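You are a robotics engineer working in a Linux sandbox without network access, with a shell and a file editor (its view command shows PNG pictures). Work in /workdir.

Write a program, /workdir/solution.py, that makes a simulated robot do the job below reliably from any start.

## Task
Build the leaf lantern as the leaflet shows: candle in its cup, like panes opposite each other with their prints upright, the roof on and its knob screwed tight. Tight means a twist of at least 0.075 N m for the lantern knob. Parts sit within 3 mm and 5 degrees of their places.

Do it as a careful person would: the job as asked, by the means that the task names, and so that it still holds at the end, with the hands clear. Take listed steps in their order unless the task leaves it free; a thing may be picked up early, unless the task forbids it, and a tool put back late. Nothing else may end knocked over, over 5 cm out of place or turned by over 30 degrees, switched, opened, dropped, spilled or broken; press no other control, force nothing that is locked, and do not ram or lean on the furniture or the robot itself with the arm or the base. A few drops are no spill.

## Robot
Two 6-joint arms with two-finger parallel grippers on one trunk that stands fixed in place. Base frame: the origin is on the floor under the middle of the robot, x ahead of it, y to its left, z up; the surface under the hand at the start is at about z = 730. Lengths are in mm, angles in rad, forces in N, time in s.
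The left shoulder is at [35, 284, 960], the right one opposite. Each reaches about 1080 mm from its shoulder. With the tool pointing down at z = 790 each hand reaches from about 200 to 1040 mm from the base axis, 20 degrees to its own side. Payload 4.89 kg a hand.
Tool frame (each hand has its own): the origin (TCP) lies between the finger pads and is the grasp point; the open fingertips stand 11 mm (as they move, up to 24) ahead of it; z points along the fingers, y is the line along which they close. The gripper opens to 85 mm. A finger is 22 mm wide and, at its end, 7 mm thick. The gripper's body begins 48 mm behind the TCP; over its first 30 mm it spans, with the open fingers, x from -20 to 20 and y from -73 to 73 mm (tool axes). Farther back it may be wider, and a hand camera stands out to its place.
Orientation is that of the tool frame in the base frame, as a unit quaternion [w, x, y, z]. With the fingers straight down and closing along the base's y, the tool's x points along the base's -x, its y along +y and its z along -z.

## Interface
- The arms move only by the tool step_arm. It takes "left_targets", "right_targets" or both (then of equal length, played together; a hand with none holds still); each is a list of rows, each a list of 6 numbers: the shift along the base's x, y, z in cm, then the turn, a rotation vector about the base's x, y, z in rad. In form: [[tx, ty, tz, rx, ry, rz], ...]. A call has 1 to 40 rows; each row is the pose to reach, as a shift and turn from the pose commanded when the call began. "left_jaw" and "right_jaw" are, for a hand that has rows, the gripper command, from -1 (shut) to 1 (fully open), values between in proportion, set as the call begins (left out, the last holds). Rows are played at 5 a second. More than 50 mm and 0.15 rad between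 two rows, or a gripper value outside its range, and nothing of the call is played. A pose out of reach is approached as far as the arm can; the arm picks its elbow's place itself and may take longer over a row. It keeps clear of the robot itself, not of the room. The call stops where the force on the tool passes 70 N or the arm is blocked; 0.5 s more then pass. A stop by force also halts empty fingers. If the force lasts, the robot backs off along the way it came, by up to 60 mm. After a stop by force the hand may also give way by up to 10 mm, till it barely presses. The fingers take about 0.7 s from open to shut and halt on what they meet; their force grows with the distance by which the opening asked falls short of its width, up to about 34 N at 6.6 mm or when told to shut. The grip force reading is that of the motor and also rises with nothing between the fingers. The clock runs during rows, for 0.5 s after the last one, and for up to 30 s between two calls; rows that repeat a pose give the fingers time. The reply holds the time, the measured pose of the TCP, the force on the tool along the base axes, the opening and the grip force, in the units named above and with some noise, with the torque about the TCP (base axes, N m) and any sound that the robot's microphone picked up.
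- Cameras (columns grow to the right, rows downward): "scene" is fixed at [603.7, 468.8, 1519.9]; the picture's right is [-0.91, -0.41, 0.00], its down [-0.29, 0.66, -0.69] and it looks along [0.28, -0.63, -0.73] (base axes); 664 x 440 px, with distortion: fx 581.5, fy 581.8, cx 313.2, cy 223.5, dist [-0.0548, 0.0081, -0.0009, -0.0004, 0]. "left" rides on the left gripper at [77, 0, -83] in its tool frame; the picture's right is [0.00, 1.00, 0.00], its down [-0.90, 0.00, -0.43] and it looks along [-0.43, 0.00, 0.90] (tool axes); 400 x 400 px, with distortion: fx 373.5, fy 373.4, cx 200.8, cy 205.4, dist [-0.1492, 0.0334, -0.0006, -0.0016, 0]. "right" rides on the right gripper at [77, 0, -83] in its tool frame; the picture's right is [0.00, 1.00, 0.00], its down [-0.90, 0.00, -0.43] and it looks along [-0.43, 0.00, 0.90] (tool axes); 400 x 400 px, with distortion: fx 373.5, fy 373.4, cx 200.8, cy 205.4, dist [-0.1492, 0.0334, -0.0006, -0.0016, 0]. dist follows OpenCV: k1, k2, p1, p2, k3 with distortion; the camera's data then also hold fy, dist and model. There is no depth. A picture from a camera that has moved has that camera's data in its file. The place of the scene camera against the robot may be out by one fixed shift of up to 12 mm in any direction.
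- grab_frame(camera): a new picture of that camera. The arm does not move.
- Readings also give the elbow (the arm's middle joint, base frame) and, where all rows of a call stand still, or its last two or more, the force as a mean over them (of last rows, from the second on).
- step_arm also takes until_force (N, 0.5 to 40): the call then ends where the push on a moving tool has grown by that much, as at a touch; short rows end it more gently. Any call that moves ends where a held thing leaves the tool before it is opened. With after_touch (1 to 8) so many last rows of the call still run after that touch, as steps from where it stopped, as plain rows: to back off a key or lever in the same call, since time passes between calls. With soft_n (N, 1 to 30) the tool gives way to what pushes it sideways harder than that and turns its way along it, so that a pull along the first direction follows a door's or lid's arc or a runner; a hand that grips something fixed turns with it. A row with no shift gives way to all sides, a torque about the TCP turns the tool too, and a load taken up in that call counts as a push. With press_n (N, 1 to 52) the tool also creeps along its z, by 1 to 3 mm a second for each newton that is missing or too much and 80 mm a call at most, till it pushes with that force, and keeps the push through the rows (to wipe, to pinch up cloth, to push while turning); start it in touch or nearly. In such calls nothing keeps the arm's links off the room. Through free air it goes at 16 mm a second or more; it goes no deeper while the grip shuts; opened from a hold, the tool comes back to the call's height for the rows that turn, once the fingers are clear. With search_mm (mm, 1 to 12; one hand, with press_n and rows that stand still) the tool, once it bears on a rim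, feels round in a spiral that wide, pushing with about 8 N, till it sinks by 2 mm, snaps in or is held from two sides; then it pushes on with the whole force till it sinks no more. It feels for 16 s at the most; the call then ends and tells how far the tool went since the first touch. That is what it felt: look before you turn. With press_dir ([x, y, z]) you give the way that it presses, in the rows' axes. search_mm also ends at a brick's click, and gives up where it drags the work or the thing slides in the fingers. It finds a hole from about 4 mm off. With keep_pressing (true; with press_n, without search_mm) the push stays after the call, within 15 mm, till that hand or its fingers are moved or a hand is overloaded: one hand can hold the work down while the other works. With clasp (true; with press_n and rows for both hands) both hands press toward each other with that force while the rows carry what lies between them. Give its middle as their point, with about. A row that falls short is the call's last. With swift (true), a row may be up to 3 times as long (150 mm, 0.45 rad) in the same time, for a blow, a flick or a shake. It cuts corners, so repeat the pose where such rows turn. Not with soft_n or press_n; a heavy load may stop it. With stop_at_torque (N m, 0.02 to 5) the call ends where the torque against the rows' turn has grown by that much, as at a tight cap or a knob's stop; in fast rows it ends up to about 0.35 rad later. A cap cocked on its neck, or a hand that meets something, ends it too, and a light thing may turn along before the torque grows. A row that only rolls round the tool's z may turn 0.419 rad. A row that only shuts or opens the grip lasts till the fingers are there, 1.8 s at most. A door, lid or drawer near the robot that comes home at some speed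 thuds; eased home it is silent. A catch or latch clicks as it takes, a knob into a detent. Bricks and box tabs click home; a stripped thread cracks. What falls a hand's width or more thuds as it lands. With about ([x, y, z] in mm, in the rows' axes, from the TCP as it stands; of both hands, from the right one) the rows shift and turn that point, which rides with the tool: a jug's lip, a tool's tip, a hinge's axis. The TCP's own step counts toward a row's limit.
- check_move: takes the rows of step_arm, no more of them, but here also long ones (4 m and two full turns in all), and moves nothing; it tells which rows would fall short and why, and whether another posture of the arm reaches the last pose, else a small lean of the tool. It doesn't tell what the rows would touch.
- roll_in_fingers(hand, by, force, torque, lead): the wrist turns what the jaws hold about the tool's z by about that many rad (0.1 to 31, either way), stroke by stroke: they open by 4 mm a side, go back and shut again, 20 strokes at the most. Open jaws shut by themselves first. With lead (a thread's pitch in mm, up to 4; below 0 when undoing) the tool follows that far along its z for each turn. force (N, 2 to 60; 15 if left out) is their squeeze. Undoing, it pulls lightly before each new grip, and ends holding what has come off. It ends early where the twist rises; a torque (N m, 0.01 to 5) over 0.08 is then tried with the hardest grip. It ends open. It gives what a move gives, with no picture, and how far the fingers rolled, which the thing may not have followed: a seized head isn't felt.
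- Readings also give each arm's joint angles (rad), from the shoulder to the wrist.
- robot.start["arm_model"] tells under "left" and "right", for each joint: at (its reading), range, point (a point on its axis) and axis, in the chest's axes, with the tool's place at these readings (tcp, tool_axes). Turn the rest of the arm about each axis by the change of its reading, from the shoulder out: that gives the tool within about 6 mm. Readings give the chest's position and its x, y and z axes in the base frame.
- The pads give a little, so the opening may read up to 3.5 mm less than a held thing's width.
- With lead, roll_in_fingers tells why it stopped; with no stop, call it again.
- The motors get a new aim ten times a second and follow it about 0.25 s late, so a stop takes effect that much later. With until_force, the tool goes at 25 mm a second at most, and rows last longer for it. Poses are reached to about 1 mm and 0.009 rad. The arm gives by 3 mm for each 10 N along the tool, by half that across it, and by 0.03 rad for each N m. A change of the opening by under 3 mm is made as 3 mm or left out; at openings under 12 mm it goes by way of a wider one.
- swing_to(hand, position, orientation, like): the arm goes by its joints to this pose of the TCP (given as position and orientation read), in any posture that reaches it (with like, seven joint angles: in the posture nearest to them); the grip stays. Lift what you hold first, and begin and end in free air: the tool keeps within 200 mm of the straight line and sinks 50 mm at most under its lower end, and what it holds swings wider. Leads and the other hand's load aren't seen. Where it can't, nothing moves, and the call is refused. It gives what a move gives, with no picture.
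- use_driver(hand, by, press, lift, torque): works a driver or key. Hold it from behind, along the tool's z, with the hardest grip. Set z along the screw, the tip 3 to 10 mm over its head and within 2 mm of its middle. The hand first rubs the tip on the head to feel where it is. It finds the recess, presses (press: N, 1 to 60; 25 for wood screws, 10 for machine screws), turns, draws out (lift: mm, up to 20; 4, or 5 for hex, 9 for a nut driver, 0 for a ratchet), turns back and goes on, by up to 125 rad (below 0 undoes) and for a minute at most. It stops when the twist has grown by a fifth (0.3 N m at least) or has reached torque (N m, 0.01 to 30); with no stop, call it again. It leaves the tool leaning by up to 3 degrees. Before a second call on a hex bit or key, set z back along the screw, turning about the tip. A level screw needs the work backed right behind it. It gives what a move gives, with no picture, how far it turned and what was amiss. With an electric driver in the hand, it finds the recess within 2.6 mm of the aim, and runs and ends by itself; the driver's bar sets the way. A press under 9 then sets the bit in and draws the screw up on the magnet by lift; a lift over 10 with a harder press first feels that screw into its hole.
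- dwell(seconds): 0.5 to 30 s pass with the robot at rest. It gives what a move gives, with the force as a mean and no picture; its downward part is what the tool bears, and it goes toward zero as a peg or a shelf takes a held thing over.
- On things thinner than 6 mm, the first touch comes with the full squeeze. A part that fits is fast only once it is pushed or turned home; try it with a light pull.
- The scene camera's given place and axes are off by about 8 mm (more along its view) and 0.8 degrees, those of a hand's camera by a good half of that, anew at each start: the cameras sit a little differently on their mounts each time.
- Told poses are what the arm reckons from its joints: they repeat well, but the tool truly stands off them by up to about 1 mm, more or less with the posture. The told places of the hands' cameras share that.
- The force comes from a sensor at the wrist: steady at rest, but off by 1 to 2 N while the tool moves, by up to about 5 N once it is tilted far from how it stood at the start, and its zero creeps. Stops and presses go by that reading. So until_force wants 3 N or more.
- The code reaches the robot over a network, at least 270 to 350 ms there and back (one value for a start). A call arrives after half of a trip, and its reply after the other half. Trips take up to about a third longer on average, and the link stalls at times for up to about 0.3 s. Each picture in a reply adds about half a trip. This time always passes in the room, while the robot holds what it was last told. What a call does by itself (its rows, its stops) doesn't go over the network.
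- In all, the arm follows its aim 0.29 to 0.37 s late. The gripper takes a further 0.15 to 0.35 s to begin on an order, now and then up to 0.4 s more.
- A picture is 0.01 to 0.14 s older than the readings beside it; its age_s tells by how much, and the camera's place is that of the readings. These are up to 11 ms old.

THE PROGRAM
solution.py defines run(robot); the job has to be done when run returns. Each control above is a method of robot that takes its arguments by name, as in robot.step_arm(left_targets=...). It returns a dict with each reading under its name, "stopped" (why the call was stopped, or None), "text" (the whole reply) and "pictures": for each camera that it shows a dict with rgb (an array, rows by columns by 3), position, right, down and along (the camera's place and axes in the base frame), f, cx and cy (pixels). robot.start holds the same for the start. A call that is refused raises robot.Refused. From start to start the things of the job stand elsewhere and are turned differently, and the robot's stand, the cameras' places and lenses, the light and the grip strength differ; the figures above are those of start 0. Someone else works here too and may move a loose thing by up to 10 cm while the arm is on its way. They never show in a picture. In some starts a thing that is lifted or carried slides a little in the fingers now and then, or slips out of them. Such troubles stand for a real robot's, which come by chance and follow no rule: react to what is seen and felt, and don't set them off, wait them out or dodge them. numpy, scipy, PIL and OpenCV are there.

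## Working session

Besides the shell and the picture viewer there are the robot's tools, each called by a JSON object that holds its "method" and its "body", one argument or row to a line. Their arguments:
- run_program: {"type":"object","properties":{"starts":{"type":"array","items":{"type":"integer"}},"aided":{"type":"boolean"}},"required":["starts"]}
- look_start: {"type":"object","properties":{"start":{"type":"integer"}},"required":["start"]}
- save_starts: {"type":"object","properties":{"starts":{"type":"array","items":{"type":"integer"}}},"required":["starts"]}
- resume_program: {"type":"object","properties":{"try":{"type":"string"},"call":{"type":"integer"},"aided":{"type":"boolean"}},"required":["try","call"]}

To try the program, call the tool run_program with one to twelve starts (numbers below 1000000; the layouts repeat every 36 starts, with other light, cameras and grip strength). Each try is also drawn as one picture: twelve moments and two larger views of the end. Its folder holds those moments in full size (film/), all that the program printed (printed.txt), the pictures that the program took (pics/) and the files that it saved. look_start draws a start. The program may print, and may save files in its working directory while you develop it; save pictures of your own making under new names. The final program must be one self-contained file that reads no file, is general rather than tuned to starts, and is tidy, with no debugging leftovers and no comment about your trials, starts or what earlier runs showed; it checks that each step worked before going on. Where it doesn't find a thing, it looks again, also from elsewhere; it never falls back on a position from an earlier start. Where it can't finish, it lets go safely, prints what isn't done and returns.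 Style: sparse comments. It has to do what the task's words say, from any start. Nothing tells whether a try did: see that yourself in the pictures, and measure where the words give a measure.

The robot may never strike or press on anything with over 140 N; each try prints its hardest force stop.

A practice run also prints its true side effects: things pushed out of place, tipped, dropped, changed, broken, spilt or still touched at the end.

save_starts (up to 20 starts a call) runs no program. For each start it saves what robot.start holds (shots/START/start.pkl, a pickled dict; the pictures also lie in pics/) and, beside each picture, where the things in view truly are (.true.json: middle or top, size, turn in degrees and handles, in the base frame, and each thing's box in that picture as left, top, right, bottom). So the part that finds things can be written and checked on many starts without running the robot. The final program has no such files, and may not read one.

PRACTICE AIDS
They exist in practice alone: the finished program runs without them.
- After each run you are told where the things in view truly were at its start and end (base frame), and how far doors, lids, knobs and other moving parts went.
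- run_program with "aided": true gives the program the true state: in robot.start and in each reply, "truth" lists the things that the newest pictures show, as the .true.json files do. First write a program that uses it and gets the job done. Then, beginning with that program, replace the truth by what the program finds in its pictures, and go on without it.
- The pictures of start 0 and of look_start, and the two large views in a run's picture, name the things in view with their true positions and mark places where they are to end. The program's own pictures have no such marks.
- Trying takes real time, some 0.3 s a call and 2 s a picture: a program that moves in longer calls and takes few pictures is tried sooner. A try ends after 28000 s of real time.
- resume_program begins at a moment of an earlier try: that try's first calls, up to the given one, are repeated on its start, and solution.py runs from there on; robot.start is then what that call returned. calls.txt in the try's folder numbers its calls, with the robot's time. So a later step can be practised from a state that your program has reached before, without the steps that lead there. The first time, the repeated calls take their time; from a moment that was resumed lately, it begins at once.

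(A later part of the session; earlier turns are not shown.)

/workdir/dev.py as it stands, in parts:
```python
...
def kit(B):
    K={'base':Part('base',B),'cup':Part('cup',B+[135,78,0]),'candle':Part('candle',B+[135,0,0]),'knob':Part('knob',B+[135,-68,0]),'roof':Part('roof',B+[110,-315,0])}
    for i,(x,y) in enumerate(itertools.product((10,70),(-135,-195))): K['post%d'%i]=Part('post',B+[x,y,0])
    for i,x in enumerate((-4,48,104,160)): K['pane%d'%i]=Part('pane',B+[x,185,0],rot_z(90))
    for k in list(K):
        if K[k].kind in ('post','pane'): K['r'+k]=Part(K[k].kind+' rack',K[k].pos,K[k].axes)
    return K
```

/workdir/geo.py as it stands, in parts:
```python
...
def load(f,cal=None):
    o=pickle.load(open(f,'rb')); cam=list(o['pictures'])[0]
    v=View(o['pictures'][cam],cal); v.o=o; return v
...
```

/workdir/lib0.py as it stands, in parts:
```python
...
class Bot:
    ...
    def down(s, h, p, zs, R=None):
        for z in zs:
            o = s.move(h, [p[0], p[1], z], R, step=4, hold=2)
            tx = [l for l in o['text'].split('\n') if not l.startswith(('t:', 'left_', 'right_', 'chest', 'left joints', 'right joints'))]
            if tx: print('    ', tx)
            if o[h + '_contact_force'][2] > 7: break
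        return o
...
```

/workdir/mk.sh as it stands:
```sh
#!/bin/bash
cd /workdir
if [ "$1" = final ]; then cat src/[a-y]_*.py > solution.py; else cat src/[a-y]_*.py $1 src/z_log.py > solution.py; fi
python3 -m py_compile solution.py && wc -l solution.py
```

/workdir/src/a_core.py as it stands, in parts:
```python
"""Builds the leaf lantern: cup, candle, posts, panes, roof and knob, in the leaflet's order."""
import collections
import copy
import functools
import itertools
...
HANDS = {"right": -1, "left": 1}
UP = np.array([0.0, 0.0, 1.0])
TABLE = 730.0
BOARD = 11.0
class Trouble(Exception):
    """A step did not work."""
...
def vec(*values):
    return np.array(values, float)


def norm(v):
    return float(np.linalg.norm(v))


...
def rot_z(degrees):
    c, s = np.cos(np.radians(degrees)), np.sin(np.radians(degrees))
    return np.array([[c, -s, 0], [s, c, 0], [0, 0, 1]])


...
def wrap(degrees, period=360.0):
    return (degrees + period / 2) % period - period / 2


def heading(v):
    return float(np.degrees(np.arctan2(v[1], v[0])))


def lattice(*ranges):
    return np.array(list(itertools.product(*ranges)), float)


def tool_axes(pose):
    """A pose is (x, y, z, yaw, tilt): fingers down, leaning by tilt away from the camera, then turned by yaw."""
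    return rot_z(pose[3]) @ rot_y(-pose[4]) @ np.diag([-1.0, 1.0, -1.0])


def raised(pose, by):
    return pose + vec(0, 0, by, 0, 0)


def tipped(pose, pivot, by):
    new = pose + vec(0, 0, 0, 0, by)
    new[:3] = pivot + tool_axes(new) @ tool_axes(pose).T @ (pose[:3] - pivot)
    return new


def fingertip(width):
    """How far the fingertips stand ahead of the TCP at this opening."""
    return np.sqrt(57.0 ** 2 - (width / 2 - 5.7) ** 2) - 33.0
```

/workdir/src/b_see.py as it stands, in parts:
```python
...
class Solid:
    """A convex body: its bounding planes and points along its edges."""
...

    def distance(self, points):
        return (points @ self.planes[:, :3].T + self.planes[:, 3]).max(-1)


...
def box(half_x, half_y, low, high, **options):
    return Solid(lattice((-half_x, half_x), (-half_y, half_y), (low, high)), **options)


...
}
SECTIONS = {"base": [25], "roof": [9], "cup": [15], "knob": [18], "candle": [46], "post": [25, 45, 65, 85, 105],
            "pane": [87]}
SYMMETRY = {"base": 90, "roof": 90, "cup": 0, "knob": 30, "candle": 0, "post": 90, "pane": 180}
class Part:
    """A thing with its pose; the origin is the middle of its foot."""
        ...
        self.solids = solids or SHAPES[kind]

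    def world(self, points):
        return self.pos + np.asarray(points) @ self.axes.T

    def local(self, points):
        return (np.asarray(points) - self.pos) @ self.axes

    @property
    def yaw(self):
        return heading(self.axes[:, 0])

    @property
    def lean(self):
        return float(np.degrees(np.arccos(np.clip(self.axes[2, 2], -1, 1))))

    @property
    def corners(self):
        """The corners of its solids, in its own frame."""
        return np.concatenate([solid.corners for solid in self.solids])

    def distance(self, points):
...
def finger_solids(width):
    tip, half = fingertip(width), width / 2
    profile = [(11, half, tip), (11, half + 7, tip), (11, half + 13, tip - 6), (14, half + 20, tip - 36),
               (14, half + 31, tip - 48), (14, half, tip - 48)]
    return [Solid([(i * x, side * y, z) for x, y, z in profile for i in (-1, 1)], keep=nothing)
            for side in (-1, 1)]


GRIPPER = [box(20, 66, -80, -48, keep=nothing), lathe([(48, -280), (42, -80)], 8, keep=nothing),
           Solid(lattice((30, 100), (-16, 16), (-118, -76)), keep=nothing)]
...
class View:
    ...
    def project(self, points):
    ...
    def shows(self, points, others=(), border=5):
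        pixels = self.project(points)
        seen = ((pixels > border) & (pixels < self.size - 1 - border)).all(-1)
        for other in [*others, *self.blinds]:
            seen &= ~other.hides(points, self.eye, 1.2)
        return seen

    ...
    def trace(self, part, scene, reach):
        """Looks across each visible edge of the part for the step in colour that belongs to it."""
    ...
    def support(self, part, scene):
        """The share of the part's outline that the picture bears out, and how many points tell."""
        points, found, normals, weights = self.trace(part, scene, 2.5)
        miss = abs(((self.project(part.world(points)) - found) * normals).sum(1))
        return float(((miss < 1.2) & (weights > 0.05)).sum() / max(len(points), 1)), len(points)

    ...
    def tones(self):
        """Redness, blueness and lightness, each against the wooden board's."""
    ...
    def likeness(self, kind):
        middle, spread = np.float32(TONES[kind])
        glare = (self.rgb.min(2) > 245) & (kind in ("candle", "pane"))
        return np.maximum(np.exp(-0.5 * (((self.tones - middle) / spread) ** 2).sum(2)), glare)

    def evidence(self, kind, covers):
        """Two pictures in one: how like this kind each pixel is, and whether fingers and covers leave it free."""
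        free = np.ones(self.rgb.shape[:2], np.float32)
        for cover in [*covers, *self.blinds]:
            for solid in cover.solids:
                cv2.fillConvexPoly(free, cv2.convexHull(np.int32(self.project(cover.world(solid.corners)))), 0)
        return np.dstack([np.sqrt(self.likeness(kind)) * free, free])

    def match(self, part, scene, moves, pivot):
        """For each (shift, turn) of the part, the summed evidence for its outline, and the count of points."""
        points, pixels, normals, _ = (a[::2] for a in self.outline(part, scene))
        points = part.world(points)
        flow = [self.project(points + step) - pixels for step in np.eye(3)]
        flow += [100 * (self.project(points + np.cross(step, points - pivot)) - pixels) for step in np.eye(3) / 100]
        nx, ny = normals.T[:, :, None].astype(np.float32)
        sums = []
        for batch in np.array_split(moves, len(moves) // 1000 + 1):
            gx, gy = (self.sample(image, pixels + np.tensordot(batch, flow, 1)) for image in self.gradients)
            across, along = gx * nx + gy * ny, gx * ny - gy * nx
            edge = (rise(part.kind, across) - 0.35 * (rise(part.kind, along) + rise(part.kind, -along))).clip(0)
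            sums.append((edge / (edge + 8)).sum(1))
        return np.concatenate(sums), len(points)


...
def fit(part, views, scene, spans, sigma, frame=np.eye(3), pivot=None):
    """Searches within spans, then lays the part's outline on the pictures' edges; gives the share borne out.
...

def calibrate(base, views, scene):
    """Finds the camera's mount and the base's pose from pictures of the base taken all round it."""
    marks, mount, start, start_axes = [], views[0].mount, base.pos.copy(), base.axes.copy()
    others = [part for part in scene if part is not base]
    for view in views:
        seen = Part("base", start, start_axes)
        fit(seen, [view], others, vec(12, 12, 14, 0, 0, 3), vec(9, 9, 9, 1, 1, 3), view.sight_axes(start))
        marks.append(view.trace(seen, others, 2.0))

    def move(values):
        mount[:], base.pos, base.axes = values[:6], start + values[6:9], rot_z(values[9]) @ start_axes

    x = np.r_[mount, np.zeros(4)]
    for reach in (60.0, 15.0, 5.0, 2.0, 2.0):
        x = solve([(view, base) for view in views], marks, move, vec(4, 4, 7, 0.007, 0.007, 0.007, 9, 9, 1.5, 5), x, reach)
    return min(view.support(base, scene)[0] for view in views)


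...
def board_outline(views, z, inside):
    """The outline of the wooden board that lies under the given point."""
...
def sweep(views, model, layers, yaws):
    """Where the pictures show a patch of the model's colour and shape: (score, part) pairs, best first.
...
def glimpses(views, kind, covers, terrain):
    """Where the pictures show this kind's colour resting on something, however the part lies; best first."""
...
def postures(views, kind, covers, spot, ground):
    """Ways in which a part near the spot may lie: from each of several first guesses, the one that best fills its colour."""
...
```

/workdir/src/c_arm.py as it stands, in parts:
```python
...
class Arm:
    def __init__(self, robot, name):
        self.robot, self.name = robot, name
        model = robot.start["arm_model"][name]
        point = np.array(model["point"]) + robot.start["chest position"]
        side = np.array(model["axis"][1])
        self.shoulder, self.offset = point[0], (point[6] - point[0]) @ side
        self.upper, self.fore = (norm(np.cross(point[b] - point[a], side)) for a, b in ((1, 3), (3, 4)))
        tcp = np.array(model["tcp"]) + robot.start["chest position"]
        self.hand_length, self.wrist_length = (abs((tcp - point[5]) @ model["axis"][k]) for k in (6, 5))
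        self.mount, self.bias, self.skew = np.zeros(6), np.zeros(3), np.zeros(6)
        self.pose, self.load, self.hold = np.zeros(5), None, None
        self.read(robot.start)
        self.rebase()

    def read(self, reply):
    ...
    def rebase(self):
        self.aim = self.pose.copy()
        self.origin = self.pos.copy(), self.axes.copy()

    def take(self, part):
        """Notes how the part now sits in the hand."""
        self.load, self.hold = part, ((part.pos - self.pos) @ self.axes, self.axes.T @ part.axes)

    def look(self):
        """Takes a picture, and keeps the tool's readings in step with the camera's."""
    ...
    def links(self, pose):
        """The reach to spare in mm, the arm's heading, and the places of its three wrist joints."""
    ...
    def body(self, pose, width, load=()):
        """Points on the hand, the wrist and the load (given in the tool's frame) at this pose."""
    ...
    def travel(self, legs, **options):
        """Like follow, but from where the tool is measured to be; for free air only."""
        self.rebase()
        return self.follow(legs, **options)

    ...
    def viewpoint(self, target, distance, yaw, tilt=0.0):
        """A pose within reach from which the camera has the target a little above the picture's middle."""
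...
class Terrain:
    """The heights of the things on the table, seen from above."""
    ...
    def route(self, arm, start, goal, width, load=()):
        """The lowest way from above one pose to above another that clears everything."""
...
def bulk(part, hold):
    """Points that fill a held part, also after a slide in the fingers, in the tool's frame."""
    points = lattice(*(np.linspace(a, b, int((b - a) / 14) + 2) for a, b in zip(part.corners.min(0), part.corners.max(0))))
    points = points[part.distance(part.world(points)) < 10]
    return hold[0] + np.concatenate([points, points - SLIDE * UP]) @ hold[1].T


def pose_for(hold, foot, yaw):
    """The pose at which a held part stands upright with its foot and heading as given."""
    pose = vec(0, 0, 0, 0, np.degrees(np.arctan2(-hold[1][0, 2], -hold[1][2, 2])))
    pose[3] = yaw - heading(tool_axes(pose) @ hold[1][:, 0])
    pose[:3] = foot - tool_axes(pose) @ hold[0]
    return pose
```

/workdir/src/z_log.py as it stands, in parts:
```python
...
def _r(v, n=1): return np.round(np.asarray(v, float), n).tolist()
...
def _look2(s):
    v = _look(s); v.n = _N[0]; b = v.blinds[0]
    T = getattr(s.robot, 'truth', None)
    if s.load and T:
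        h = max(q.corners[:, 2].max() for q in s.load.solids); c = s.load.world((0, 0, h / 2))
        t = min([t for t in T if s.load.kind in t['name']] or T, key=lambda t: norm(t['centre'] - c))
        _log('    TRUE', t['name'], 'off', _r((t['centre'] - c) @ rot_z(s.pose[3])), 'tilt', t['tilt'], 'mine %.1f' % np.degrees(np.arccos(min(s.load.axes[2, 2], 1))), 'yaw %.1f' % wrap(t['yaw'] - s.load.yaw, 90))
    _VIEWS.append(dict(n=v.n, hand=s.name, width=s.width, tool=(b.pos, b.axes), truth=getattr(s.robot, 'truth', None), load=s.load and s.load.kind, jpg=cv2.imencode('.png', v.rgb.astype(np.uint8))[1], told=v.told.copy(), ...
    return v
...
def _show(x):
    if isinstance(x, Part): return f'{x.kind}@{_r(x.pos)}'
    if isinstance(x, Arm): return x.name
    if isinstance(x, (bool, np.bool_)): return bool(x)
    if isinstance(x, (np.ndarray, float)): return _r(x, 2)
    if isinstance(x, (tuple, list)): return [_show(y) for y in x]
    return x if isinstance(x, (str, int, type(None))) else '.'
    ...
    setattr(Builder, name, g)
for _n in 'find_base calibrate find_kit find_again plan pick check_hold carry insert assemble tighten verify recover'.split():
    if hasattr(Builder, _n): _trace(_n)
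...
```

```bash
cd /workdir && rm src/d_job.py && python3 - <<'E'
s=open('src/b_see.py').read()
a=s.index('    def evidence(self'); b=s.index('    def match(self')
s=s[:a]+'''    def free(self, covers):
        """1 where the covers leave the picture free, else 0."""
        mask = np.ones(self.rgb.shape[:2], np.float32)
        for cover in covers:
            for solid in cover.solids:
                cv2.fillConvexPoly(mask, cv2.convexHull(np.int32(self.project(cover.world(solid.corners)))), 0)
        return mask

    def evidence(self, kind, covers):
        """For each pixel, its weighted likeness to this kind and its weight; covers may hide or mimic the part."""
        like = np.sqrt(self.likeness(kind))
        mimics = [cover for cover in covers if cover.kind in (kind, LOOKALIKES.get(kind))]
        weight = self.free(mimics + self.blinds) * np.maximum(self.free(covers), like)
        return np.dstack([like * weight, weight])

'''+s[b:]
s=s.replace('''SECTIONS = {''','''LOOKALIKES = {"cup": "knob", "knob": "cup", "candle": "pane", "pane": "candle"}
SECTIONS = {''')
s=s.replace('''    def distance(self, points):
        return np.min([solid''','''    @property
    def middle(self):
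        return self.world((0, 0, self.corners[:, 2].max() / 2))

    def distance(self, points):
        return np.min([solid''')
open('src/b_see.py','w').write(s)
s=open('src/c_arm.py').read()
s=s.replace("self.robot, self.name = robot, name\n","self.robot, self.name, self.side = robot, name, HANDS[name]\n")
open('src/c_arm.py','w').write(s)
E
cat > src/d_scout.py <<'E'


# ---------------------------------------------------------------- finding things

KIT = {"base": 1, "roof": 1, "cup": 1, "candle": 1, "knob": 1, "post": 4, "pane": 4}
SURVEY_SPOTS = [(700, 215), (660, 60), (740, 380), (560, 240), (820, 150)]


class Scout:
    """Moves the empty hands about and keeps a model of what is on the table."""

    def __init__(self, robot):
        self.robot, self.arms = robot, [Arm(robot, name) for name in HANDS]
        self.level, self.board, self.base = TABLE + BOARD, None, None
        self.scene, self.placed, self.watching = [], [], False
        self.fixtures = [Part("unexplored", (800, 0, TABLE), solids=[box(500, 800, 0, 125, keep=nothing)])]

    def parts(self, kind):
        return [part for part in self.scene if part.kind == kind]

    def other(self, arm):
        return self.arms[arm is self.arms[0]]

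    def terrain(self, without=None, floor=-BOARD):
        return Terrain([part for part in self.fixtures + self.scene if part is not without], self.level + floor)

    def parking(self, arm):
        """Where a hand rests: aside, and while the other builds, with its camera on the lantern."""
        if self.watching:
            return arm.viewpoint(self.base.pos + 110 * UP, 540, -45 * arm.side, 40)
        return vec(520, arm.side * 430, 1050, 0, 0)

    def parked(self, arm):
        return norm(arm.pos - self.parking(arm)[:3]) < 30

    def go(self, arm, goal, jaw=None):
        """Brings a hand to a pose over the top of everything; the other hand makes way first."""
        other = self.other(arm)
        if not self.parked(other):
            self.move(other, self.parking(other), 85)
        self.move(arm, goal, jaw)

    def move(self, arm, goal, jaw=None):
        terrain, width = self.terrain(floor=55), max(arm.width, jaw or 0)
        path = terrain.route(arm, arm.pose, goal, width)
        for pose in path[1:-1]:
            while arm.slack(pose) < 8 and pose[4] < 45:
                pose[4] += 2
                pose[2] += max(terrain.lack(arm.body(pose, width), 10) + 12, 0)
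        legs = [(path[0], 25)] * bool(path[0, 2] > arm.pos[2] + 2) + [(path, 40)]
        stop = arm.travel(legs + [(goal, 20)] * bool(path[-1, 2] > goal[2] + 2), jaw=jaw)
        if stop and norm(arm.pos - goal[:3]) > 10:
            raise Trouble(f"the {arm.name} hand was held up on its way")

    def view_from(self, arm, pose, jaw=85):
        """Takes a picture from this pose, or from as far over it as the things there ask."""
        lack = self.terrain(floor=55).lack(arm.body(pose, max(arm.width, jaw)), 10) + 12
        self.go(arm, raised(pose, max(lack, 0)), jaw)
        return arm.look()

    def survey(self, spots):
        """Pictures from high over each (x, distance from the middle line), by either hand."""
        middle = self.base.pos[1] if self.base else 0.0
        for arm in self.arms:
            for x, y in spots:
                yield self.view_from(arm, vec(x, middle + arm.side * y, self.level + 400, 0, 0 if x < 780 else 8))

    def rounds(self):
        """Ever more pictures of the whole board."""
        x, views = self.base.pos[0], []
        for spots in [(x - 70, 130), (x + 10, 230)], SURVEY_SPOTS[:3], SURVEY_SPOTS[3:]:
            views += self.survey(spots)
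            yield views

    def candidates(self, kind, views, count):
        """Parts of this kind that the pictures show standing on the board, best first."""
        period, kept = SYMMETRY[kind], []
        yaws = np.arange(0, period, 4 if kind == "pane" else 7.5) if kind in ("base", "roof", "pane") else [0]
        span, swing = {"post": (14, 45), "knob": (6, 0)}.get(kind, (6, 5 * bool(period)))
        lean = 1.5 * (kind == "pane")
        for _, part in sweep(views, Part(kind, self.level * UP), self.level + vec(*SECTIONS[kind]), yaws):
            on_board = cv2.pointPolygonTest(self.board, tuple(part.pos[:2]), True) > -3
            if len(kept) < count and on_board and not any(overlap(part, other) for other in kept + self.scene):
                top = part.world((0, 0, SECTIONS[kind][-1]))
                share = fit(part, views, self.scene, vec(span, span, 0, 0, 0, swing), vec(9, 9, 0, lean, lean, swing), pivot=top)
                kept += [part] * (share > 0.5)
        return kept

    def refine(self, part, views, span, lean=0.0):
        """Measures a part's place on its level anew; leaves it as it was unless the pictures bear the result out."""
        before = part.pos, part.axes
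        swing = {"knob": 15}.get(part.kind, span / 2 * bool(SYMMETRY[part.kind]))
        pivot = part.world((0, 0, SECTIONS[part.kind][-1]))
        share = fit(part, views, self.scene, vec(span, span, 0, 0, 0, swing), vec(9, 9, 0, lean, lean, swing), pivot=pivot)
        if share < 0.62:
            part.pos, part.axes = before
        return share >= 0.62

    def find_base(self):
        self.base = None
        for spot in SURVEY_SPOTS:
            for view in self.survey([spot]):
                self.board = board_outline([view], self.level, [])
                for part in self.candidates("base", [view], 1):
                    if view.shows(part.world(part.corners), border=-10).all():
                        self.base = part
                        return
        raise Trouble("the base was not found")

    def calibrate(self):
        """Measures how each hand's camera sits, and gives both hands the same idea of the room."""
        for arm in self.arms:
            for _ in range(3):
                top = self.base.world((0, 0, 26))
                views = [self.view_from(arm, arm.viewpoint(top, distance, arm.side * yaw, tilt)) for distance, yaw, tilt
                         in ((330, 0, 0), (235, 70, 0), (235, -20, -15), (235, -105, 0), (270, -20, 24))]
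                seen = copy.copy(self.base)
                if calibrate(seen, views) > 0.6:
                    break
                arm.mount[:] = 0
                self.find_base()
            else:
                raise Trouble(f"the {arm.name} camera could not be measured")
            if arm is self.arms[0]:
                self.base, self.level = seen, seen.pos[2]
            elif norm(self.base.pos - seen.pos) < 5:
                arm.bias += self.base.pos - seen.pos
                arm.read(arm.reply)
            else:
                self.base.pos, self.base.axes = np.r_[seen.pos[:2], self.level], seen.axes
        self.base.axes = rot_z(wrap(self.base.yaw, 90))

    def find_kit(self):
        """Finds all the parts; gives the pictures that show them."""
        for views in self.rounds():
            self.scene, self.board = [self.base], board_outline(views, self.level, [self.base.pos[:2]])
            for kind, count in list(KIT.items())[1:]:
                self.scene += self.candidates(kind, views, count)
            missing = [kind for kind, count in KIT.items() if len(self.parts(kind)) < count]
            if not missing:
                break
        else:
            raise Trouble("not found: " + ", ".join(missing))
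        self.scene += [Part(part.kind + " rack", part.pos, part.axes) for part in self.parts("post") + self.parts("pane")]
        outline = self.board[:, 0]
        slab = Solid([(x, y, z) for x, y in outline for z in (-BOARD, 0)], keep=nothing)
        self.fixtures = [Part("board", self.level * UP, solids=[slab])]
        self.fixtures += [Part("leaflet", (outline[:, 0].max() + 20 * step + 100, 0, TABLE),
                               solids=[box(100, 800, 0, 43 * step, keep=nothing)]) for step in range(1, 8)]
        self.watching = True
        return views

    def redness(self, pane, views):
        points = pane.world(lattice(np.arange(-28, 29, 2), [0], np.arange(30, 80, 2)))
        total, weight = 0.0, 1e-6
        for view in views:
            seen = points[view.shows(points, [part for part in self.scene if part is not pane])]
            facing = abs(pane.local(view.eye)[1]) / norm(view.eye - pane.pos)
            total += facing ** 2 * view.plan(view.tones[..., 0].copy(), seen).sum()
            weight += facing ** 2 * len(seen)
        return total / weight

    def watch(self, busy):
        """The resting hand's picture of the lantern, set true against the base, and whether that stands in its place."""
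        view, was = self.other(busy).look(), copy.copy(self.base)
        view.blinds.append(Part("hand", busy.pos, busy.axes, finger_solids(busy.width) + GRIPPER))
        steady = self.refine(self.base, [view], 6) and norm(self.base.pos - was.pos) < 4.5
        view.told = view.told + (was.pos - self.base.pos) * steady
        self.base.pos, self.base.axes = was.pos, was.axes
        return view, steady

    def follow(self, part, views):
        """Looks whether a loose thing has been moved, and if so, notes its new place."""
        was = copy.copy(part)
        if not self.refine(part, views, 8):
            self.scene.remove(part)
            for found in self.candidates(part.kind, views, 1):
                part.pos, part.axes = found.pos, rot_z(was.yaw + wrap(found.yaw - was.yaw, SYMMETRY[part.kind] or 1))
            self.scene.append(part)
        if norm(part.pos - was.pos) < 2.5 and abs(wrap(part.yaw - was.yaw)) < 2.5:
            part.pos, part.axes = was.pos, was.axes
            return False
        for rider in self.placed * (part is self.base):
            rider.pos, rider.axes = part.world(was.local(rider.pos)), part.axes @ was.axes.T @ rider.axes
        return True

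    def settle(self, part, views):
        """Measures a part that is free to shift and lean; gives the share of its outline that the pictures bear out."""
        spin = SYMMETRY[part.kind] > 30
        return fit(part, views, self.scene, vec(3, 3, 3, 4, 4, 8 * spin), vec(5, 5, 5, 8, 8, 20 * spin), part.axes, part.middle)

    def examine(self, kind, spot, guesses, covers):
        """Looks at a spot from all round; gives the part of this kind that lies there, if one does."""
        arm = self.arms[int(spot[1] > self.base.pos[1])]
        views = [self.view_from(arm, arm.viewpoint(spot, 260, arm.side * yaw, tilt))
                 for yaw, tilt in ((70, 15), (0, 0), (-10, 35), (-100, 15))]
        found = postures(views, kind, covers, spot, Terrain([self.fixtures[0], self.base], self.level - BOARD))
        found = sorted(found, key=lambda item: -item[0])
        best = found[0][0]
        found = [(score - best, part) for score, part in found if score > best - 0.15]
        found += [(0.1, copy.copy(guess)) for guess in guesses if norm(guess.middle - spot) < 80]
        shares = [self.settle(part, views) for _, part in found]
        merits = [share + score / 2 - part.lean / 3000 for share, (score, part) in zip(shares, found)]
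        return found[np.argmax(merits)][1] if shares[np.argmax(merits)] > 0.6 else None

    def find_again(self, part, guesses):
        """Searches for a part that is not where it should be, however it lies now; guesses are likely poses."""
        self.scene.remove(part)
        self.watching = False
        for views in self.rounds():
            for loose in [other for other in self.scene if KIT.get(other.kind) == 1 and other not in self.placed]:
                self.follow(loose, views)
            covers = [other for other in self.scene if other.kind in KIT and other is not self.base]
            spots = [guess.middle for guess in guesses if self.settle(copy.copy(guess), views) > 0.65]
            for spot in spots + glimpses(views, part.kind, covers, self.terrain())[:3]:
                found = self.examine(part.kind, spot, guesses, covers)
                if found:
                    part.pos, part.axes = found.pos, found.axes
                    self.scene.append(part)
                    self.watching = True
                    return
        raise Trouble(f"the {part.kind} was not found again")


def overlap(part, other):
    core = part.world([(0, 0, z) for z in SECTIONS[part.kind]])
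    return other.kind in KIT and other.distance(core).min() < (8 if part.kind == other.kind else 0)
E
cat > src/e_build.py <<'E'


# ---------------------------------------------------------------- building

# Heights of the fingertips and of the grip's middle over the foot, width there, openings for taking and letting go.
Grip = collections.namedtuple("Grip", "tip middle width take release")
GRIPS = {"cup": Grip(3.5, 12, 47, 62, 58), "candle": Grip(20, 33, 40, 56, 52), "post": Grip(74, 92, 18, 34, 30),
         "pane": Grip(52, 70, 3, 22, 14), "roof": Grip(36.5, 45, 30, 50, 44), "knob": Grip(5, 17, 24.3, 42, 38)}
# Height of the seat over the base's foot, and the depth to which the part sinks in on its way there.
Seat = collections.namedtuple("Seat", "height depth")
SEATS = {"cup": Seat(26, 6), "candle": Seat(33, 13), "post": Seat(8, 18), "pane": Seat(26, 92), "roof": Seat(110, 8),
         "knob": Seat(168, 4)}
SQUARE = ("post", "pane", "roof")
SOCKET = 48.0
THREAD = 6.0
CARRY = 30.0


def grasp_pose(part, yaw, tilt):
    """The pose at which the fingers reach as far over the part as its seat and the ground allow."""
    grip, pose = GRIPS[part.kind], vec(0, 0, 0, yaw, tilt)
    (wide, _, along), up = tool_axes(pose).T, part.axes[:, 2] if part.lean > 6 else UP
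    middle = part.pos + grip.middle * up
    limits = (grip.middle - grip.tip, up), (middle[2] - part.world(part.corners)[:, 2].min() - 2, UP)
    beyond = min((depth - 11 * abs(wide @ way)) / max(-along @ way, 0.1) for depth, way in limits)
    pose[:3] = middle - along * (fingertip(grip.width) - beyond)
    return pose


def way_in(kind, pose, foot):
    """The legs from just over the rim down to the seated pose. A pane goes in corner first, so that the posts guide it."""
    depth = SEATS[kind].depth
    if kind == "pane":
        along = rot_z(pose[3])[:, 0]
        steps = (5, 2.2, 7), (-3.5, 2.2, 7), (-6.5, -1.5, 7), (-15, -0.8, 7), (-22, 0, 0)
        way = [tipped(pose, foot - 42.2 * along, tilt) + np.r_[shift * along + (depth + rise) * UP, 0, 0]
               for rise, shift, tilt in steps]
    else:
        way = [raised(pose, depth + 5), raised(pose, max(depth - 7, 0))]
    return [(way[0], 5), (way[1:], 1.3), (raised(pose, min(way[-1][2] - pose[2], 6)), 5), (raised(pose, -6), 1.3)]


class Builder(Scout):
    def __init__(self, robot):
        super().__init__(robot)
        self.spots, self.tight = {}, False

    def seat(self, part):
        """The part as it stands in the finished lantern."""
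        x, y, turned = self.spots[part]
        return Part(part.kind, self.base.world((x, y, SEATS[part.kind].height)), rot_z(self.base.yaw + turned))

    def in_place(self, part, sunk=0.0):
        seat = self.seat(part)
        askew = abs(wrap(part.yaw - seat.yaw, SYMMETRY[part.kind])) if part.kind in SQUARE else 0
        return norm(part.middle - seat.middle + sunk * UP) < 2.8 and max(part.lean, askew) < 4.5

    # ------------------------------------------------------------ planning a grasp

    def grasps(self, arm, part, terrain):
        """The poses at which this hand can take the part so as to stand it upright, each with its merit and hold."""
        kind = part.kind
        for spin in np.arange(0, 360, SYMMETRY[kind] or 15) + 15 * (kind == "knob"):
            closing = part.axes @ rot_z(spin)[:, 1]
            yaw = wrap(heading(closing) - 90)
            for tilt in range(-44 * (part.lean > 6), 37, 4) if abs(closing[2]) < 0.5 and abs(yaw) < 170 else ():
                pose = grasp_pose(part, yaw, tilt)
                hold = hold_at(pose, part)
                upright, slack = pose_for(hold, part.pos, 0)[4], arm.slack(raised(pose, 50))
                if abs(upright) < 67 and slack > 8:
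                    room = terrain.room(arm.body(pose, GRIPS[kind].take))
                    strain = abs(upright) / 4 + abs(yaw - arm.links(pose)[1]) / 30 + 20 * abs(closing[2])
                    if room >= 3:
                        yield room + min(slack, 40) / 10 - strain + (not self.parked(arm)), arm, pose, hold

    def place_poses(self, arm, part, hold, terrain):
        """The poses that seat a part held this way, each with its merit."""
        kind, seat = part.kind, self.seat(part)
        for choice in np.arange(-360, 361, SYMMETRY[kind] if kind in SQUARE else 15):
            pose = pose_for(hold, seat.pos, seat.yaw + choice)
            if abs(pose[3]) < 170 and arm.slack(raised(pose, SEATS[kind].depth + 30)) > 8:
                room = terrain.room(arm.body(pose, GRIPS[kind].release))
                if room >= 1:
                    yield min(room, 8) - abs(pose[3] - arm.links(pose)[1]) / 60, pose

    def plan(self, part, arms):
        """Chooses the hand, its pose for the grasp, and its yaw for setting the part down."""
        terrain, high = self.terrain(part), self.terrain(part, CARRY)
        arms = [arm for arm in arms if arm.side * (part.pos - self.base.pos)[1] > -130]
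        options = [option for arm in arms for option in self.grasps(arm, part, terrain)]
        for _, arm, grasp, hold in sorted(options, key=lambda option: -option[0])[:60]:
            places = self.place_poses(arm, part, hold, terrain)
            for _, place in sorted(places, key=lambda item: abs(item[1][3] - grasp[3]) / 45 - item[0])[:3]:
                path = high.route(arm, grasp, place, GRIPS[part.kind].width, bulk(part, hold))
                if min(map(arm.slack, path)) > 6:
                    return arm, grasp, place[3]
        raise Trouble(f"no hand can get at the {part.kind} as it lies")

    # ------------------------------------------------------------ taking and placing

    def pick(self, part):
        """Grips the part; gives the hand and the yaw planned for setting it down, or None if it missed."""
        kind, grip = part.kind, GRIPS[part.kind]
        arm, grasp, _ = self.plan(part, self.arms)
        lean, views = 1.5 * (kind in ("post", "pane")), []
        if kind == "pane":
            aside = grasp[3] + 45 * np.sign(arm.links(grasp)[1] - grasp[3])
            views.append(self.view_from(arm, arm.viewpoint(part.world((0, 0, 70)), 190, aside, grasp[4]), grip.take))
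            if not self.refine(part, views, 8, lean):
                return None
            _, grasp, _ = self.plan(part, [arm])
        if not self.refine(part, views + [self.view_from(arm, raised(grasp, 50), grip.take)], 2 if views else 12, lean):
            return None
        _, better, yaw = self.plan(part, [arm])
        if norm(better[3:] - grasp[3:]) > 20:
            self.go(arm, raised(better, 50))
        stop = arm.travel([(np.r_[better[:2], arm.pos[2], better[3:]], 15), (better, 5)], until_force=8)
        if not stop and self.refine(part, views + [arm.look()], 2, lean):
            grasp = grasp_pose(part, *better[3:])
            if norm(grasp[:3] - arm.pos) > 1.2:
                arm.follow([(grasp, 3)])
            arm.grip(0)
            if max(grip.width - 3.5, 1) < arm.width < grip.width + 2.5:
                self.centre_in_hand(arm, part)
                return arm, yaw
            arm.grip(grip.take)
        arm.follow([(raised(arm.aim, 40), 10)])
        return None

    def centre_in_hand(self, arm, part):
        """The pads square the part up and centre it; a picture then tells just how it sits."""
        arm.take(part)
        at, axes = arm.hold
        grasp = at + axes[:, 2] * GRIPS[part.kind].middle
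        up = axes[:, 2] * [1, 0, 1] / norm(axes[::2, 2])
        side = np.cross(up, (0, 1, 0))
        spin = heading((axes[:, 0] @ side, axes[1, 0] * np.cross(up, side)[1]))
        square = {"cup": spin, "candle": spin, "knob": 30 * np.floor(spin / 30) + 15}.get(part.kind, 90 * round(spin / 90))
        arm.hold = grasp * [1, 0, 1] - up * GRIPS[part.kind].middle, np.c_[side, np.cross(up, side), up] @ rot_z(square)
        if self.fit_held(arm, [arm.look()], vec(1.5, 1, 0, 0, 0, 0), vec(0.7, 0.4, 0, 0, 0.2, 0.2)) > 0.5:
            arm.take(part)
        arm.read(arm.reply)

    def fit_held(self, arm, views, spans, sigma):
        part = arm.load
        return fit(part, views, self.scene, spans, sigma, rot_z(arm.pose[3]), part.world((0, 0, GRIPS[part.kind].middle)))

    def check_hold(self, arm, views):
        """Notes how far the part has slid down in the fingers, and whether it has plainly swung aside too."""
        part, was = arm.load, copy.copy(arm.load)
        part.pos = part.pos - 12 * UP
        share = self.fit_held(arm, views, vec(0, 0, 20, 0, 0, 0), vec(0.3, 0.3, 30, 0.1, 0.3, 0.1))
        slid = Part(part.kind, np.r_[was.pos[:2], part.pos[2]], was.axes)
        swung = self.fit_held(arm, views, vec(6, 0, 4, 0, 12, 0), vec(4, 0.3, 4, 0.1, 8, 0.1))
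        if swung < max(share + 0.08, 0.6):
            part.pos, part.axes = slid.pos, slid.axes
        if max(share, swung) > 0.55 and np.linalg.norm(part.world(part.corners) - was.world(part.corners), axis=1).max() > 1.5:
            arm.take(part)
        arm.read(arm.reply)
        return share, norm(part.pos - was.pos), swung

    def carry(self, arm, goal):
        """Lifts the held part clear and brings it to the goal; tells whether it is still in the hand."""
        part = arm.load
        path = self.terrain(part, CARRY).route(arm, arm.pose, goal, arm.width, bulk(part, arm.hold))
        clear = np.r_[path[0, :2], min(arm.pos[2] + 24, path[0, 2]), path[0, 3:]]
        stop = arm.follow([(clear, 8), (path[0], 20), (path, 25), (goal, 12)])
        held = arm.width > max(GRIPS[part.kind].width - 4.5, 1.0)
        return held and not (stop and norm(arm.pos - goal[:3]) > 10)

    def seated(self, arm, foot, near):
        """The pose, with a yaw near this one, at which the held part stands in its seat."""
        kind, yaw = arm.load.kind, self.seat(arm.load).yaw
        period = SYMMETRY[kind] if kind in SQUARE else 1
        return pose_for(arm.hold, foot, yaw + period * round((near - pose_for(arm.hold, foot, yaw)[3]) / period))

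    def insert(self, arm, yaw):
        """Takes the held part to its seat and lowers it, trying a little to each side where it bears on a rim."""
        part = arm.load
        depth, step = SEATS[part.kind].depth, 1.0 if part.kind == "knob" else 2.0
        offsets = [(0, 0)] * 2 + [(step, angle) for angle in (0, 180, 90, 270)] + [(1.5 * step, angle) for angle in range(45, 360, 45)]
        for radius, angle in offsets:
            for _ in range(3):
                foot = self.seat(part).pos + radius * rot_z(yaw + angle)[:, 0]
                if not self.carry(arm, raised(self.seated(arm, foot, yaw), depth + 30)):
                    return False
                own, (side, steady) = arm.look(), self.watch(arm)
                if steady or not self.follow(self.base, [own, side]):
                    break
            self.check_hold(arm, [own, side])
            pose = self.seated(arm, foot, yaw)
            arm.follow(way_in(part.kind, pose, foot), until_force=3.5)
            if arm.width < 1:
                return False
            if arm.pos[2] - pose[2] < min(depth / 2, 12):
                return True
        return False

    def let_go(self, arm):
        """Opens, draws the hand up, and gives a picture from either end of that way."""
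        part, arm.load = arm.load, None
        arm.grip(GRIPS[part.kind].release)
        view = arm.look()
        arm.follow([(raised(arm.aim, 55), 10)])
        return [view, arm.look()]

    def put_back(self, arm, home):
        """Sets down whatever the hand still holds where it came from."""
        if arm.width > 1:
            pose = np.r_[home[:2], arm.pos[2], home[3:]]
            lack = self.terrain(arm.load, CARRY).lack(arm.body(pose, arm.width, bulk(arm.load, arm.hold)), 10)
            self.carry(arm, raised(pose, lack + 12))
            arm.follow([(raised(arm.aim, self.level - arm.pos[2]), 4)], until_force=4)
            self.let_go(arm)
        arm.load = None

    def verify(self, arm, part, views, sunk=0.0):
        """Measures a part that has been set down; tells whether it stands in its place."""
        seat, swing = self.seat(part), 15 * (part.kind == "knob")
        part.pos, part.axes = seat.pos - sunk * UP, rot_z(part.yaw) if swing else seat.axes
        share = fit(part, views + [self.watch(arm)[0]], self.scene, vec(3, 3, 7, 0, 0, swing), vec(2, 2, 3, 2, 2, 2 + swing))
        return share > 0.55 and self.in_place(part, sunk)

    def assemble(self, part):
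        """Takes the part to its seat, and goes after it again if it is missed, lost or left askew."""
        for _ in range(7):
            home, picked = copy.copy(part), self.pick(part)
            if picked:
                arm, yaw = picked
                taken = arm.pose
                if not self.insert(arm, yaw):
                    self.put_back(arm, taken)
                elif self.verify(arm, part, self.let_go(arm)):
                    break
            self.find_again(part, [home, self.seat(part)])
            if self.in_place(part):
                break
        else:
            raise Trouble(f"the {part.kind} could not be placed")
        part.pos, part.axes = self.seat(part).pos, self.seat(part).axes
        self.placed.append(part)

    def tighten(self, knob):
        """Screws the knob down; tells whether it came tight at the end of its thread."""
        arm, rolled, grip = min(self.arms, key=lambda arm: norm(arm.pos - knob.pos)), 0.0, GRIPS["knob"]
        grasp = np.r_[knob.pos + UP * (10 + fingertip(grip.width)), 0, 0]
        self.go(arm, raised(grasp, 50), grip.take)
        for _ in range(7):
            pose = raised(grasp, -min(rolled / (2 * np.pi), THREAD))
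            if arm.travel([(np.r_[pose[:2], arm.pos[2], pose[3:]], 15), (pose, 5)], jaw=grip.take, until_force=8):
                break
            arm.travel([(pose, 5)])
            arm.read(self.robot.roll_in_fingers(hand=arm.name, by=10.0, lead=1.0, torque=0.12))
            arm.rebase()
            rolled += arm.reply.get("fingers rolled", 10.0)
            if "rose to the torque" in arm.reply["text"]:
                arm.load = knob
                return self.verify(arm, knob, self.let_go(arm), THREAD) or rolled > 2 * np.pi * (THREAD - 1)
        arm.follow([(raised(arm.aim, 50), 10)])
        return False

    def build(self):
        self.find_base()
        self.calibrate()
        views = self.find_kit()
        posts = sorted(self.parts("post"), key=lambda post: post.pos[0])
        panes = sorted(self.parts("pane"), key=lambda pane: self.redness(pane, views))
        (cup,), (candle,), (roof,), (knob,) = map(self.parts, ("cup", "candle", "roof", "knob"))
        corners = [(x * (SOCKET + 0.2), y * (SOCKET + 0.2), 0) for x in (1, -1) for y in (1, -1)]
        sides = [(SOCKET, 0, 90), (-SOCKET, 0, 90), (0, -SOCKET, 0), (0, SOCKET, 0)]
        centre = [(0, 0, 0)] * 2
        self.spots = dict(zip([cup, candle, *posts, *panes, roof, knob], centre + corners + sides + centre))
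        for part in self.spots:
            self.assemble(part)
        for _ in range(2):
            self.tight = self.tighten(knob)
            if self.tight:
                return
            self.placed.remove(knob)
            self.find_again(knob, [self.seat(knob)])
            self.assemble(knob)
        raise Trouble("the knob did not come tight")

    def withdraw(self):
        """Lets go of anything still held, and takes both hands clear."""
        self.watching = False
        for arm in self.arms:
            with contextlib.suppress(Trouble, self.robot.Refused):
                if arm.load:
                    self.put_back(arm, arm.pose)
                self.move(arm, self.parking(arm))

    def undone(self):
        counts = {kind: count - sum(part.kind == kind for part in self.placed) for kind, count in list(KIT.items())[1:]}
        return [f"{count} {kind}(s) not placed" for kind, count in counts.items() if count] + ["knob not tight"] * (not self.tight)


def run(robot):
    builder = Builder(robot)
    try:
        builder.build()
    except (Trouble, robot.Refused) as trouble:
        print(f"Stopped: {trouble}. Not done: {', '.join(builder.undone())}.")
    builder.withdraw()
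E
python3 - <<'E'
s=open('/workdir/src/a_core.py').read()
s=s.replace("import collections\n","import collections\nimport contextlib\n")
open('/workdir/src/a_core.py','w').write(s)
s=open('/workdir/src/c_arm.py').read()
s=s.replace('''def pose_for(hold''','''def hold_at(pose, part):
    axes = tool_axes(pose)
    return (part.pos - pose[:3]) @ axes, axes.T @ part.axes


def pose_for(hold''')
open('/workdir/src/c_arm.py','w').write(s)
s=open('/workdir/src/b_see.py').read()
s=s.replace('''def calibrate(base, views, scene):''','''def calibrate(base, views):''')
s=s.replace('''    others = [part for part in scene if part is not base]
''','')
s=s.replace("fit(seen, [view], others, vec(12","fit(seen, [view], [], vec(12").replace("view.trace(seen, others, 2.0)","view.trace(seen, [], 2.0)").replace("min(view.support(base, scene)[0]","min(view.support(base, [])[0]")
open('/workdir/src/b_see.py','w').write(s)
s=open('/workdir/src/z_log.py').read()
s=s.replace("verify recover'","verify examine put_back follow watch'")
s=s.replace("    if isinstance(x, Part): return f'{x.kind}@{_r(x.pos)}'","    if isinstance(x, Part): return f'{x.kind}@{_r(x.pos)}' + (f'lean{x.lean:.0f}' if x.lean > 3 else '')")
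s=s.replace("_VIEWS.append(dict(n=v.n,","_VIEWS.append(dict(view=None, n=v.n,")
open('/workdir/src/z_log.py','w').write(s)
E
cat > /tmp/p1.py <<'E'
exec(open('/workdir/dev.py').read())
class Rb: start=pickle.load(open('/workdir/shots/3/start.pkl','rb'))
def setup(bx,by):
    b=Builder(Rb); K=kit(vec(bx,by,741)); b.scene=list(K.values()); b.base=K['base']; b.watching=True
    slab=Solid(lattice((bx-90,bx+230),(by-410,by+410),(-11,0)),keep=nothing)
    b.fixtures=[Part('board',741*UP,solids=[slab])]+[Part("leaflet", (bx+230 + 20 * step + 100, 0, TABLE),solids=[box(100, 800, 0, 43 * step, keep=nothing)]) for step in range(1, 8)]
    names=['cup','candle']+[f'post{i}' for i in range(4)]+[f'pane{i}' for i in (0,3,1,2)]+['roof','knob']
    corners = [(x * (SOCKET + 0.2), y * (SOCKET + 0.2), 0) for x in (1, -1) for y in (1, -1)]
    sides = [(SOCKET, 0, 90), (-SOCKET, 0, 90), (0, -SOCKET, 0), (0, SOCKET, 0)]
    b.spots=dict(zip([K[n] for n in names],[(0,0,0)]*2+corners+sides+[(0,0,0)]*2))
    return b,K,names
if __name__=='__main__':
  for bx,by in ((742,25),(792,75),(792,-75)):
    b,K,names=setup(bx,by); print(bx,by)
    for n in names:
        t=time.time(); p=K[n]
        try:
            a,g,pl=b.plan(p,b.arms); T=b.terrain(p)
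            print(' ',n,a.name,g.round(),round(pl),'slack',round(a.slack(g)),'room',T.room(a.body(g,GRIPS[p.kind].take)),round(time.time()-t,2))
        except Trouble as e: print(n,e)
        s=b.seat(p); p.pos,p.axes=s.pos,s.axes
E
python3 /tmp/p1.py
```

```text
742 25
  cup left [877. 103. 766. -60.   0.] -60 slack 49 room 12 0.43
  candle left [876.  25. 784. -15.   8.] -15 slack 52 room 12 0.39
  post0 right [ 752. -110.  839.    0.    0.] 0 slack 159 room 12 0.17
  post1 right [ 752. -170.  839.    0.    0.] 0 slack 182 room 12 0.16
  post2 right [ 812. -110.  839.    0.    0.] 0 slack 104 room 12 0.17
  post3 right [ 812. -170.  839.    0.    0.] 0 slack 125 room 12 0.21
  pane0 left [738. 210. 817. -90.   0.] -90 slack 212 room 12 0.16
  pane3 left [902. 210. 817. -90.   0.] -90 slack 53 room 12 0.17
  pane1 left [790. 210. 817. -90.   0.] 0 slack 162 room 12 0.21
  pane2 left [846. 210. 817. -90.   0.] 0 slack 108 room 12 0.17
  roof right [ 852. -290.  801.    0.    0.] 0 slack 121 room 12 0.18
  knob right [877. -43. 770. 135.   0.] 135 slack 26 room 12 0.29
792 75
  cup left [927. 154. 766. -60.   4.] -60 slack 32 room 12 0.35
  candle left [925.  76. 785. -15.  12.] -15 slack 43 room 12 0.33
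  post0 right [800. -60. 841.   0.  16.] 0 slack 156 room 12 0.18
  post1 right [ 802. -120.  839.    0.    0.] 0 slack 117 room 12 0.16
  post2 right [862. -60. 840.   0.   4.] 0 slack 55 room 12 0.13
  post3 right [ 862. -120.  839.    0.    0.] 0 slack 62 room 12 0.15
  pane0 left [788. 260. 817. -90.   0.] -90 slack 176 room 12 0.14
  pane3 left [952. 260. 818. -90.   4.] -90 slack 18 room 12 0.13
  pane1 left [840. 260. 817. -90.   0.] 0 slack 125 room 12 0.17
  pane2 left [896. 260. 817. -90.   0.] 0 slack 70 room 12 0.13
  roof right [ 902. -240.  801.    0.    0.] 0 slack 62 room 12 0.14
  knob right [924.  -3. 772.  75.  36.] 75 slack 49 room 12 0.21
792 -75
  cup right [923.  -1. 768.  45.  20.] 45 slack 41 room 12 0.27
  candle right [925. -76. 785.  15.  12.] 15 slack 43 room 12 0.27
  post0 right [ 802. -210.  839.    0.    0.] 0 slack 147 room 12 0.14
  post1 right [ 802. -270.  839.    0.    0.] 0 slack 161 room 12 0.14
  post2 right [ 862. -210.  839.    0.    0.] 0 slack 89 room 12 0.14
  post3 right [ 862. -270.  839.    0.    0.] 0 slack 102 room 12 0.17
  pane0 left [788. 113. 819. -90.  20.] -90 slack 162 room 12 0.13
  pane3 left [952. 115. 819. -90.  32.] -90 slack 15 room 12 0.13
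  pane1 left [840. 111. 818. -90.   8.] 0 slack 94 room 12 0.17
  pane2 left [896. 110. 817. -90.   0.] 0 slack 29 room 12 0.13
  roof right [ 902. -390.  801.    0.    0.] 0 slack 81 room 12 0.15
  knob right [ 925. -143.  771.   15.    8.] 15 slack 51 room 5 0.31
```

```bash
cd /workdir && sed -i 's/yield room + min(slack, 40)/yield min(room, 9) + min(slack, 40)/' src/e_build.py && ./mk.sh && python3 -m pyflakes solution.py 2>/dev/null | head
```

```text
1324 solution.py
```

{"method": "run_program", "body": {
  "starts": [3,8,13,23],
  "aided": true
}}

```text
start 3: the program ran to its end; ended at 721 s after 254 calls; force stops 0; side effects: none; picture: runs/021_start3/film.png
truly, at the start (base frame, mm): lantern cup middle [877.0, 103.0, 751.0], turned -90.0 degrees; battery candle middle [877.0, 25.0, 772.0], turned -90.0 degrees; grooved post middle [752.0, -110.0, 796.0], turned -90.0 degrees; grooved post middle [752.0, -170.0, 796.0], turned -90.0 degrees; grooved post middle [812.0, -110.0, 796.0], turned -90.0 degrees; grooved post middle [812.0, -170.0, 796.0], turned -90.0 degrees; fern pane middle [738.0, 210.0, 785.0], turned -90.0 degrees; fern pane middle [902.0, 210.0, 785.0], turned -90.0 degrees; berry pane middle [790.0, 210.0, 785.0], turned -90.0 degrees; berry pane middle [846.0, 210.0, 785.0], turned -90.0 degrees; lantern roof middle [852.0, -290.0, 772.0], turned -90.0 degrees; lantern knob middle [877.0, -43.0, 755.0], turned -90.0 degrees; slate lantern base middle [742.0, 25.0, 757.0], turned -90.0 degrees; lantern board middle [812.0, 25.0, 744.0], turned -90.0 degrees
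truly, at the end (base frame, mm): grooved post middle [790.0, 73.0, 804.0], turned -90.0 degrees; grooved post middle [694.0, -23.0, 804.0], turned -90.0 degrees; grooved post middle [694.0, 73.0, 804.0], turned -90.0 degrees; fern pane middle [694.0, 26.0, 811.0], turned -90.0 degrees; berry pane middle [742.0, 73.0, 811.0], turned 0.0 degrees; lantern roof middle [743.0, 25.0, 882.0], turned -90.0 degrees; lantern knob middle [743.0, 25.0, 917.0], turned -90.0 degrees

start 8: the program ran to its end; ended at 710 s after 254 calls; force stops 0; side effects: none; picture: runs/021_start8/film.png
truly, at the start (base frame, mm): lantern cup middle [927.0, 103.0, 751.0], turned -90.0 degrees; battery candle middle [927.0, 25.0, 772.0], turned -90.0 degrees; grooved post middle [802.0, -110.0, 796.0], turned -90.0 degrees; grooved post middle [802.0, -170.0, 796.0], turned -90.0 degrees; grooved post middle [862.0, -110.0, 796.0], turned -90.0 degrees; grooved post middle [862.0, -170.0, 796.0], turned -90.0 degrees; fern pane middle [788.0, 210.0, 785.0], turned -90.0 degrees; fern pane middle [952.0, 210.0, 785.0], turned -90.0 degrees; berry pane middle [840.0, 210.0, 785.0], turned -90.0 degrees; berry pane middle [896.0, 210.0, 785.0], turned -90.0 degrees; lantern roof middle [902.0, -290.0, 772.0], turned -90.0 degrees; lantern knob middle [927.0, -43.0, 755.0], turned -90.0 degrees
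truly, at the end (base frame, mm): grooved post middle [840.0, 73.0, 804.0], turned -89.0 degrees; grooved post middle [744.0, 73.0, 804.0], turned -90.0 degrees; grooved post middle [744.0, -23.0, 804.0], turned -89.0 degrees; fern pane middle [744.0, 25.0, 811.0], turned -89.0 degrees; berry pane middle [792.0, 74.0, 811.0], turned 0.0 degrees; lantern roof middle [792.0, 25.0, 882.0], turned -90.0 degrees; lantern knob middle [792.0, 25.0, 917.0], turned -87.0 degrees

start 13: the program ran to its end; ended at 755 s after 255 calls; force stops 0; side effects: none; picture: runs/021_start13/film.png
truly, at the start (base frame, mm): lantern cup middle [927.0, 103.0, 751.0], turned -90.0 degrees; battery candle middle [927.0, 25.0, 772.0], turned -90.0 degrees; grooved post middle [802.0, -110.0, 796.0], turned -90.0 degrees; grooved post middle [802.0, -170.0, 796.0], turned -90.0 degrees; grooved post middle [862.0, -110.0, 796.0], turned -90.0 degrees; grooved post middle [862.0, -170.0, 796.0], turned -90.0 degrees; fern pane middle [788.0, 210.0, 785.0], turned -90.0 degrees; fern pane middle [952.0, 210.0, 785.0], turned -90.0 degrees; berry pane middle [840.0, 210.0, 785.0], turned -90.0 degrees; berry pane middle [896.0, 210.0, 785.0], turned -90.0 degrees; lantern roof middle [902.0, -290.0, 772.0], turned -90.0 degrees; lantern knob middle [927.0, -43.0, 755.0], turned -90.0 degrees
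truly, at the end (base frame, mm): grooved post middle [840.0, 73.0, 804.0], turned -89.0 degrees; grooved post middle [840.0, -23.0, 804.0], turned -90.0 degrees; grooved post middle [744.0, 73.0, 804.0], turned -90.0 degrees; grooved post middle [744.0, -23.0, 804.0], turned -89.0 degrees; fern pane middle [744.0, 24.0, 811.0], turned -90.0 degrees; berry pane middle [792.0, -23.0, 811.0], turned 0.0 degrees; berry pane middle [792.0, 73.0, 811.0], turned 0.0 degrees; lantern roof middle [792.0, 25.0, 882.0], turned -90.0 degrees; lantern knob middle [792.0, 25.0, 917.0], turned -88.0 degrees

start 23: the program ran to its end; ended at 572 s after 240 calls; force stops 0; side effects: none; picture: runs/021_start23/film.png
truly, at the start (base frame, mm): lantern cup middle [877.0, 103.0, 751.0], turned -90.0 degrees; battery candle middle [877.0, 25.0, 772.0], turned -90.0 degrees; grooved post middle [752.0, -110.0, 796.0], turned -90.0 degrees; grooved post middle [752.0, -170.0, 796.0], turned -90.0 degrees; grooved post middle [812.0, -110.0, 796.0], turned -90.0 degrees; grooved post middle [812.0, -170.0, 796.0], turned -90.0 degrees; fern pane middle [738.0, 210.0, 785.0], turned -90.0 degrees; fern pane middle [902.0, 210.0, 785.0], turned -90.0 degrees; berry pane middle [790.0, 210.0, 785.0], turned -90.0 degrees; berry pane middle [846.0, 210.0, 785.0], turned -90.0 degrees; lantern roof middle [852.0, -290.0, 772.0], turned -90.0 degrees; lantern knob middle [877.0, -43.0, 755.0], turned -90.0 degrees
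truly, at the end (base frame, mm): grooved post middle [790.0, 73.0, 804.0], turned -90.0 degrees; grooved post middle [694.0, 73.0, 804.0], turned -90.0 degrees; grooved post middle [694.0, -23.0, 804.0], turned -90.0 degrees; fern pane middle [694.0, 25.0, 811.0], turned -90.0 degrees; berry pane middle [742.0, 73.0, 811.0], turned 0.0 degrees; lantern roof middle [743.0, 26.0, 882.0], turned -90.0 degrees; lantern knob middle [879.0, -45.0, 755.0], turned -91.0 degrees
Stopped: the right hand was held up on its way. Not done: 1 knob(s) not placed, knob not tight.
```

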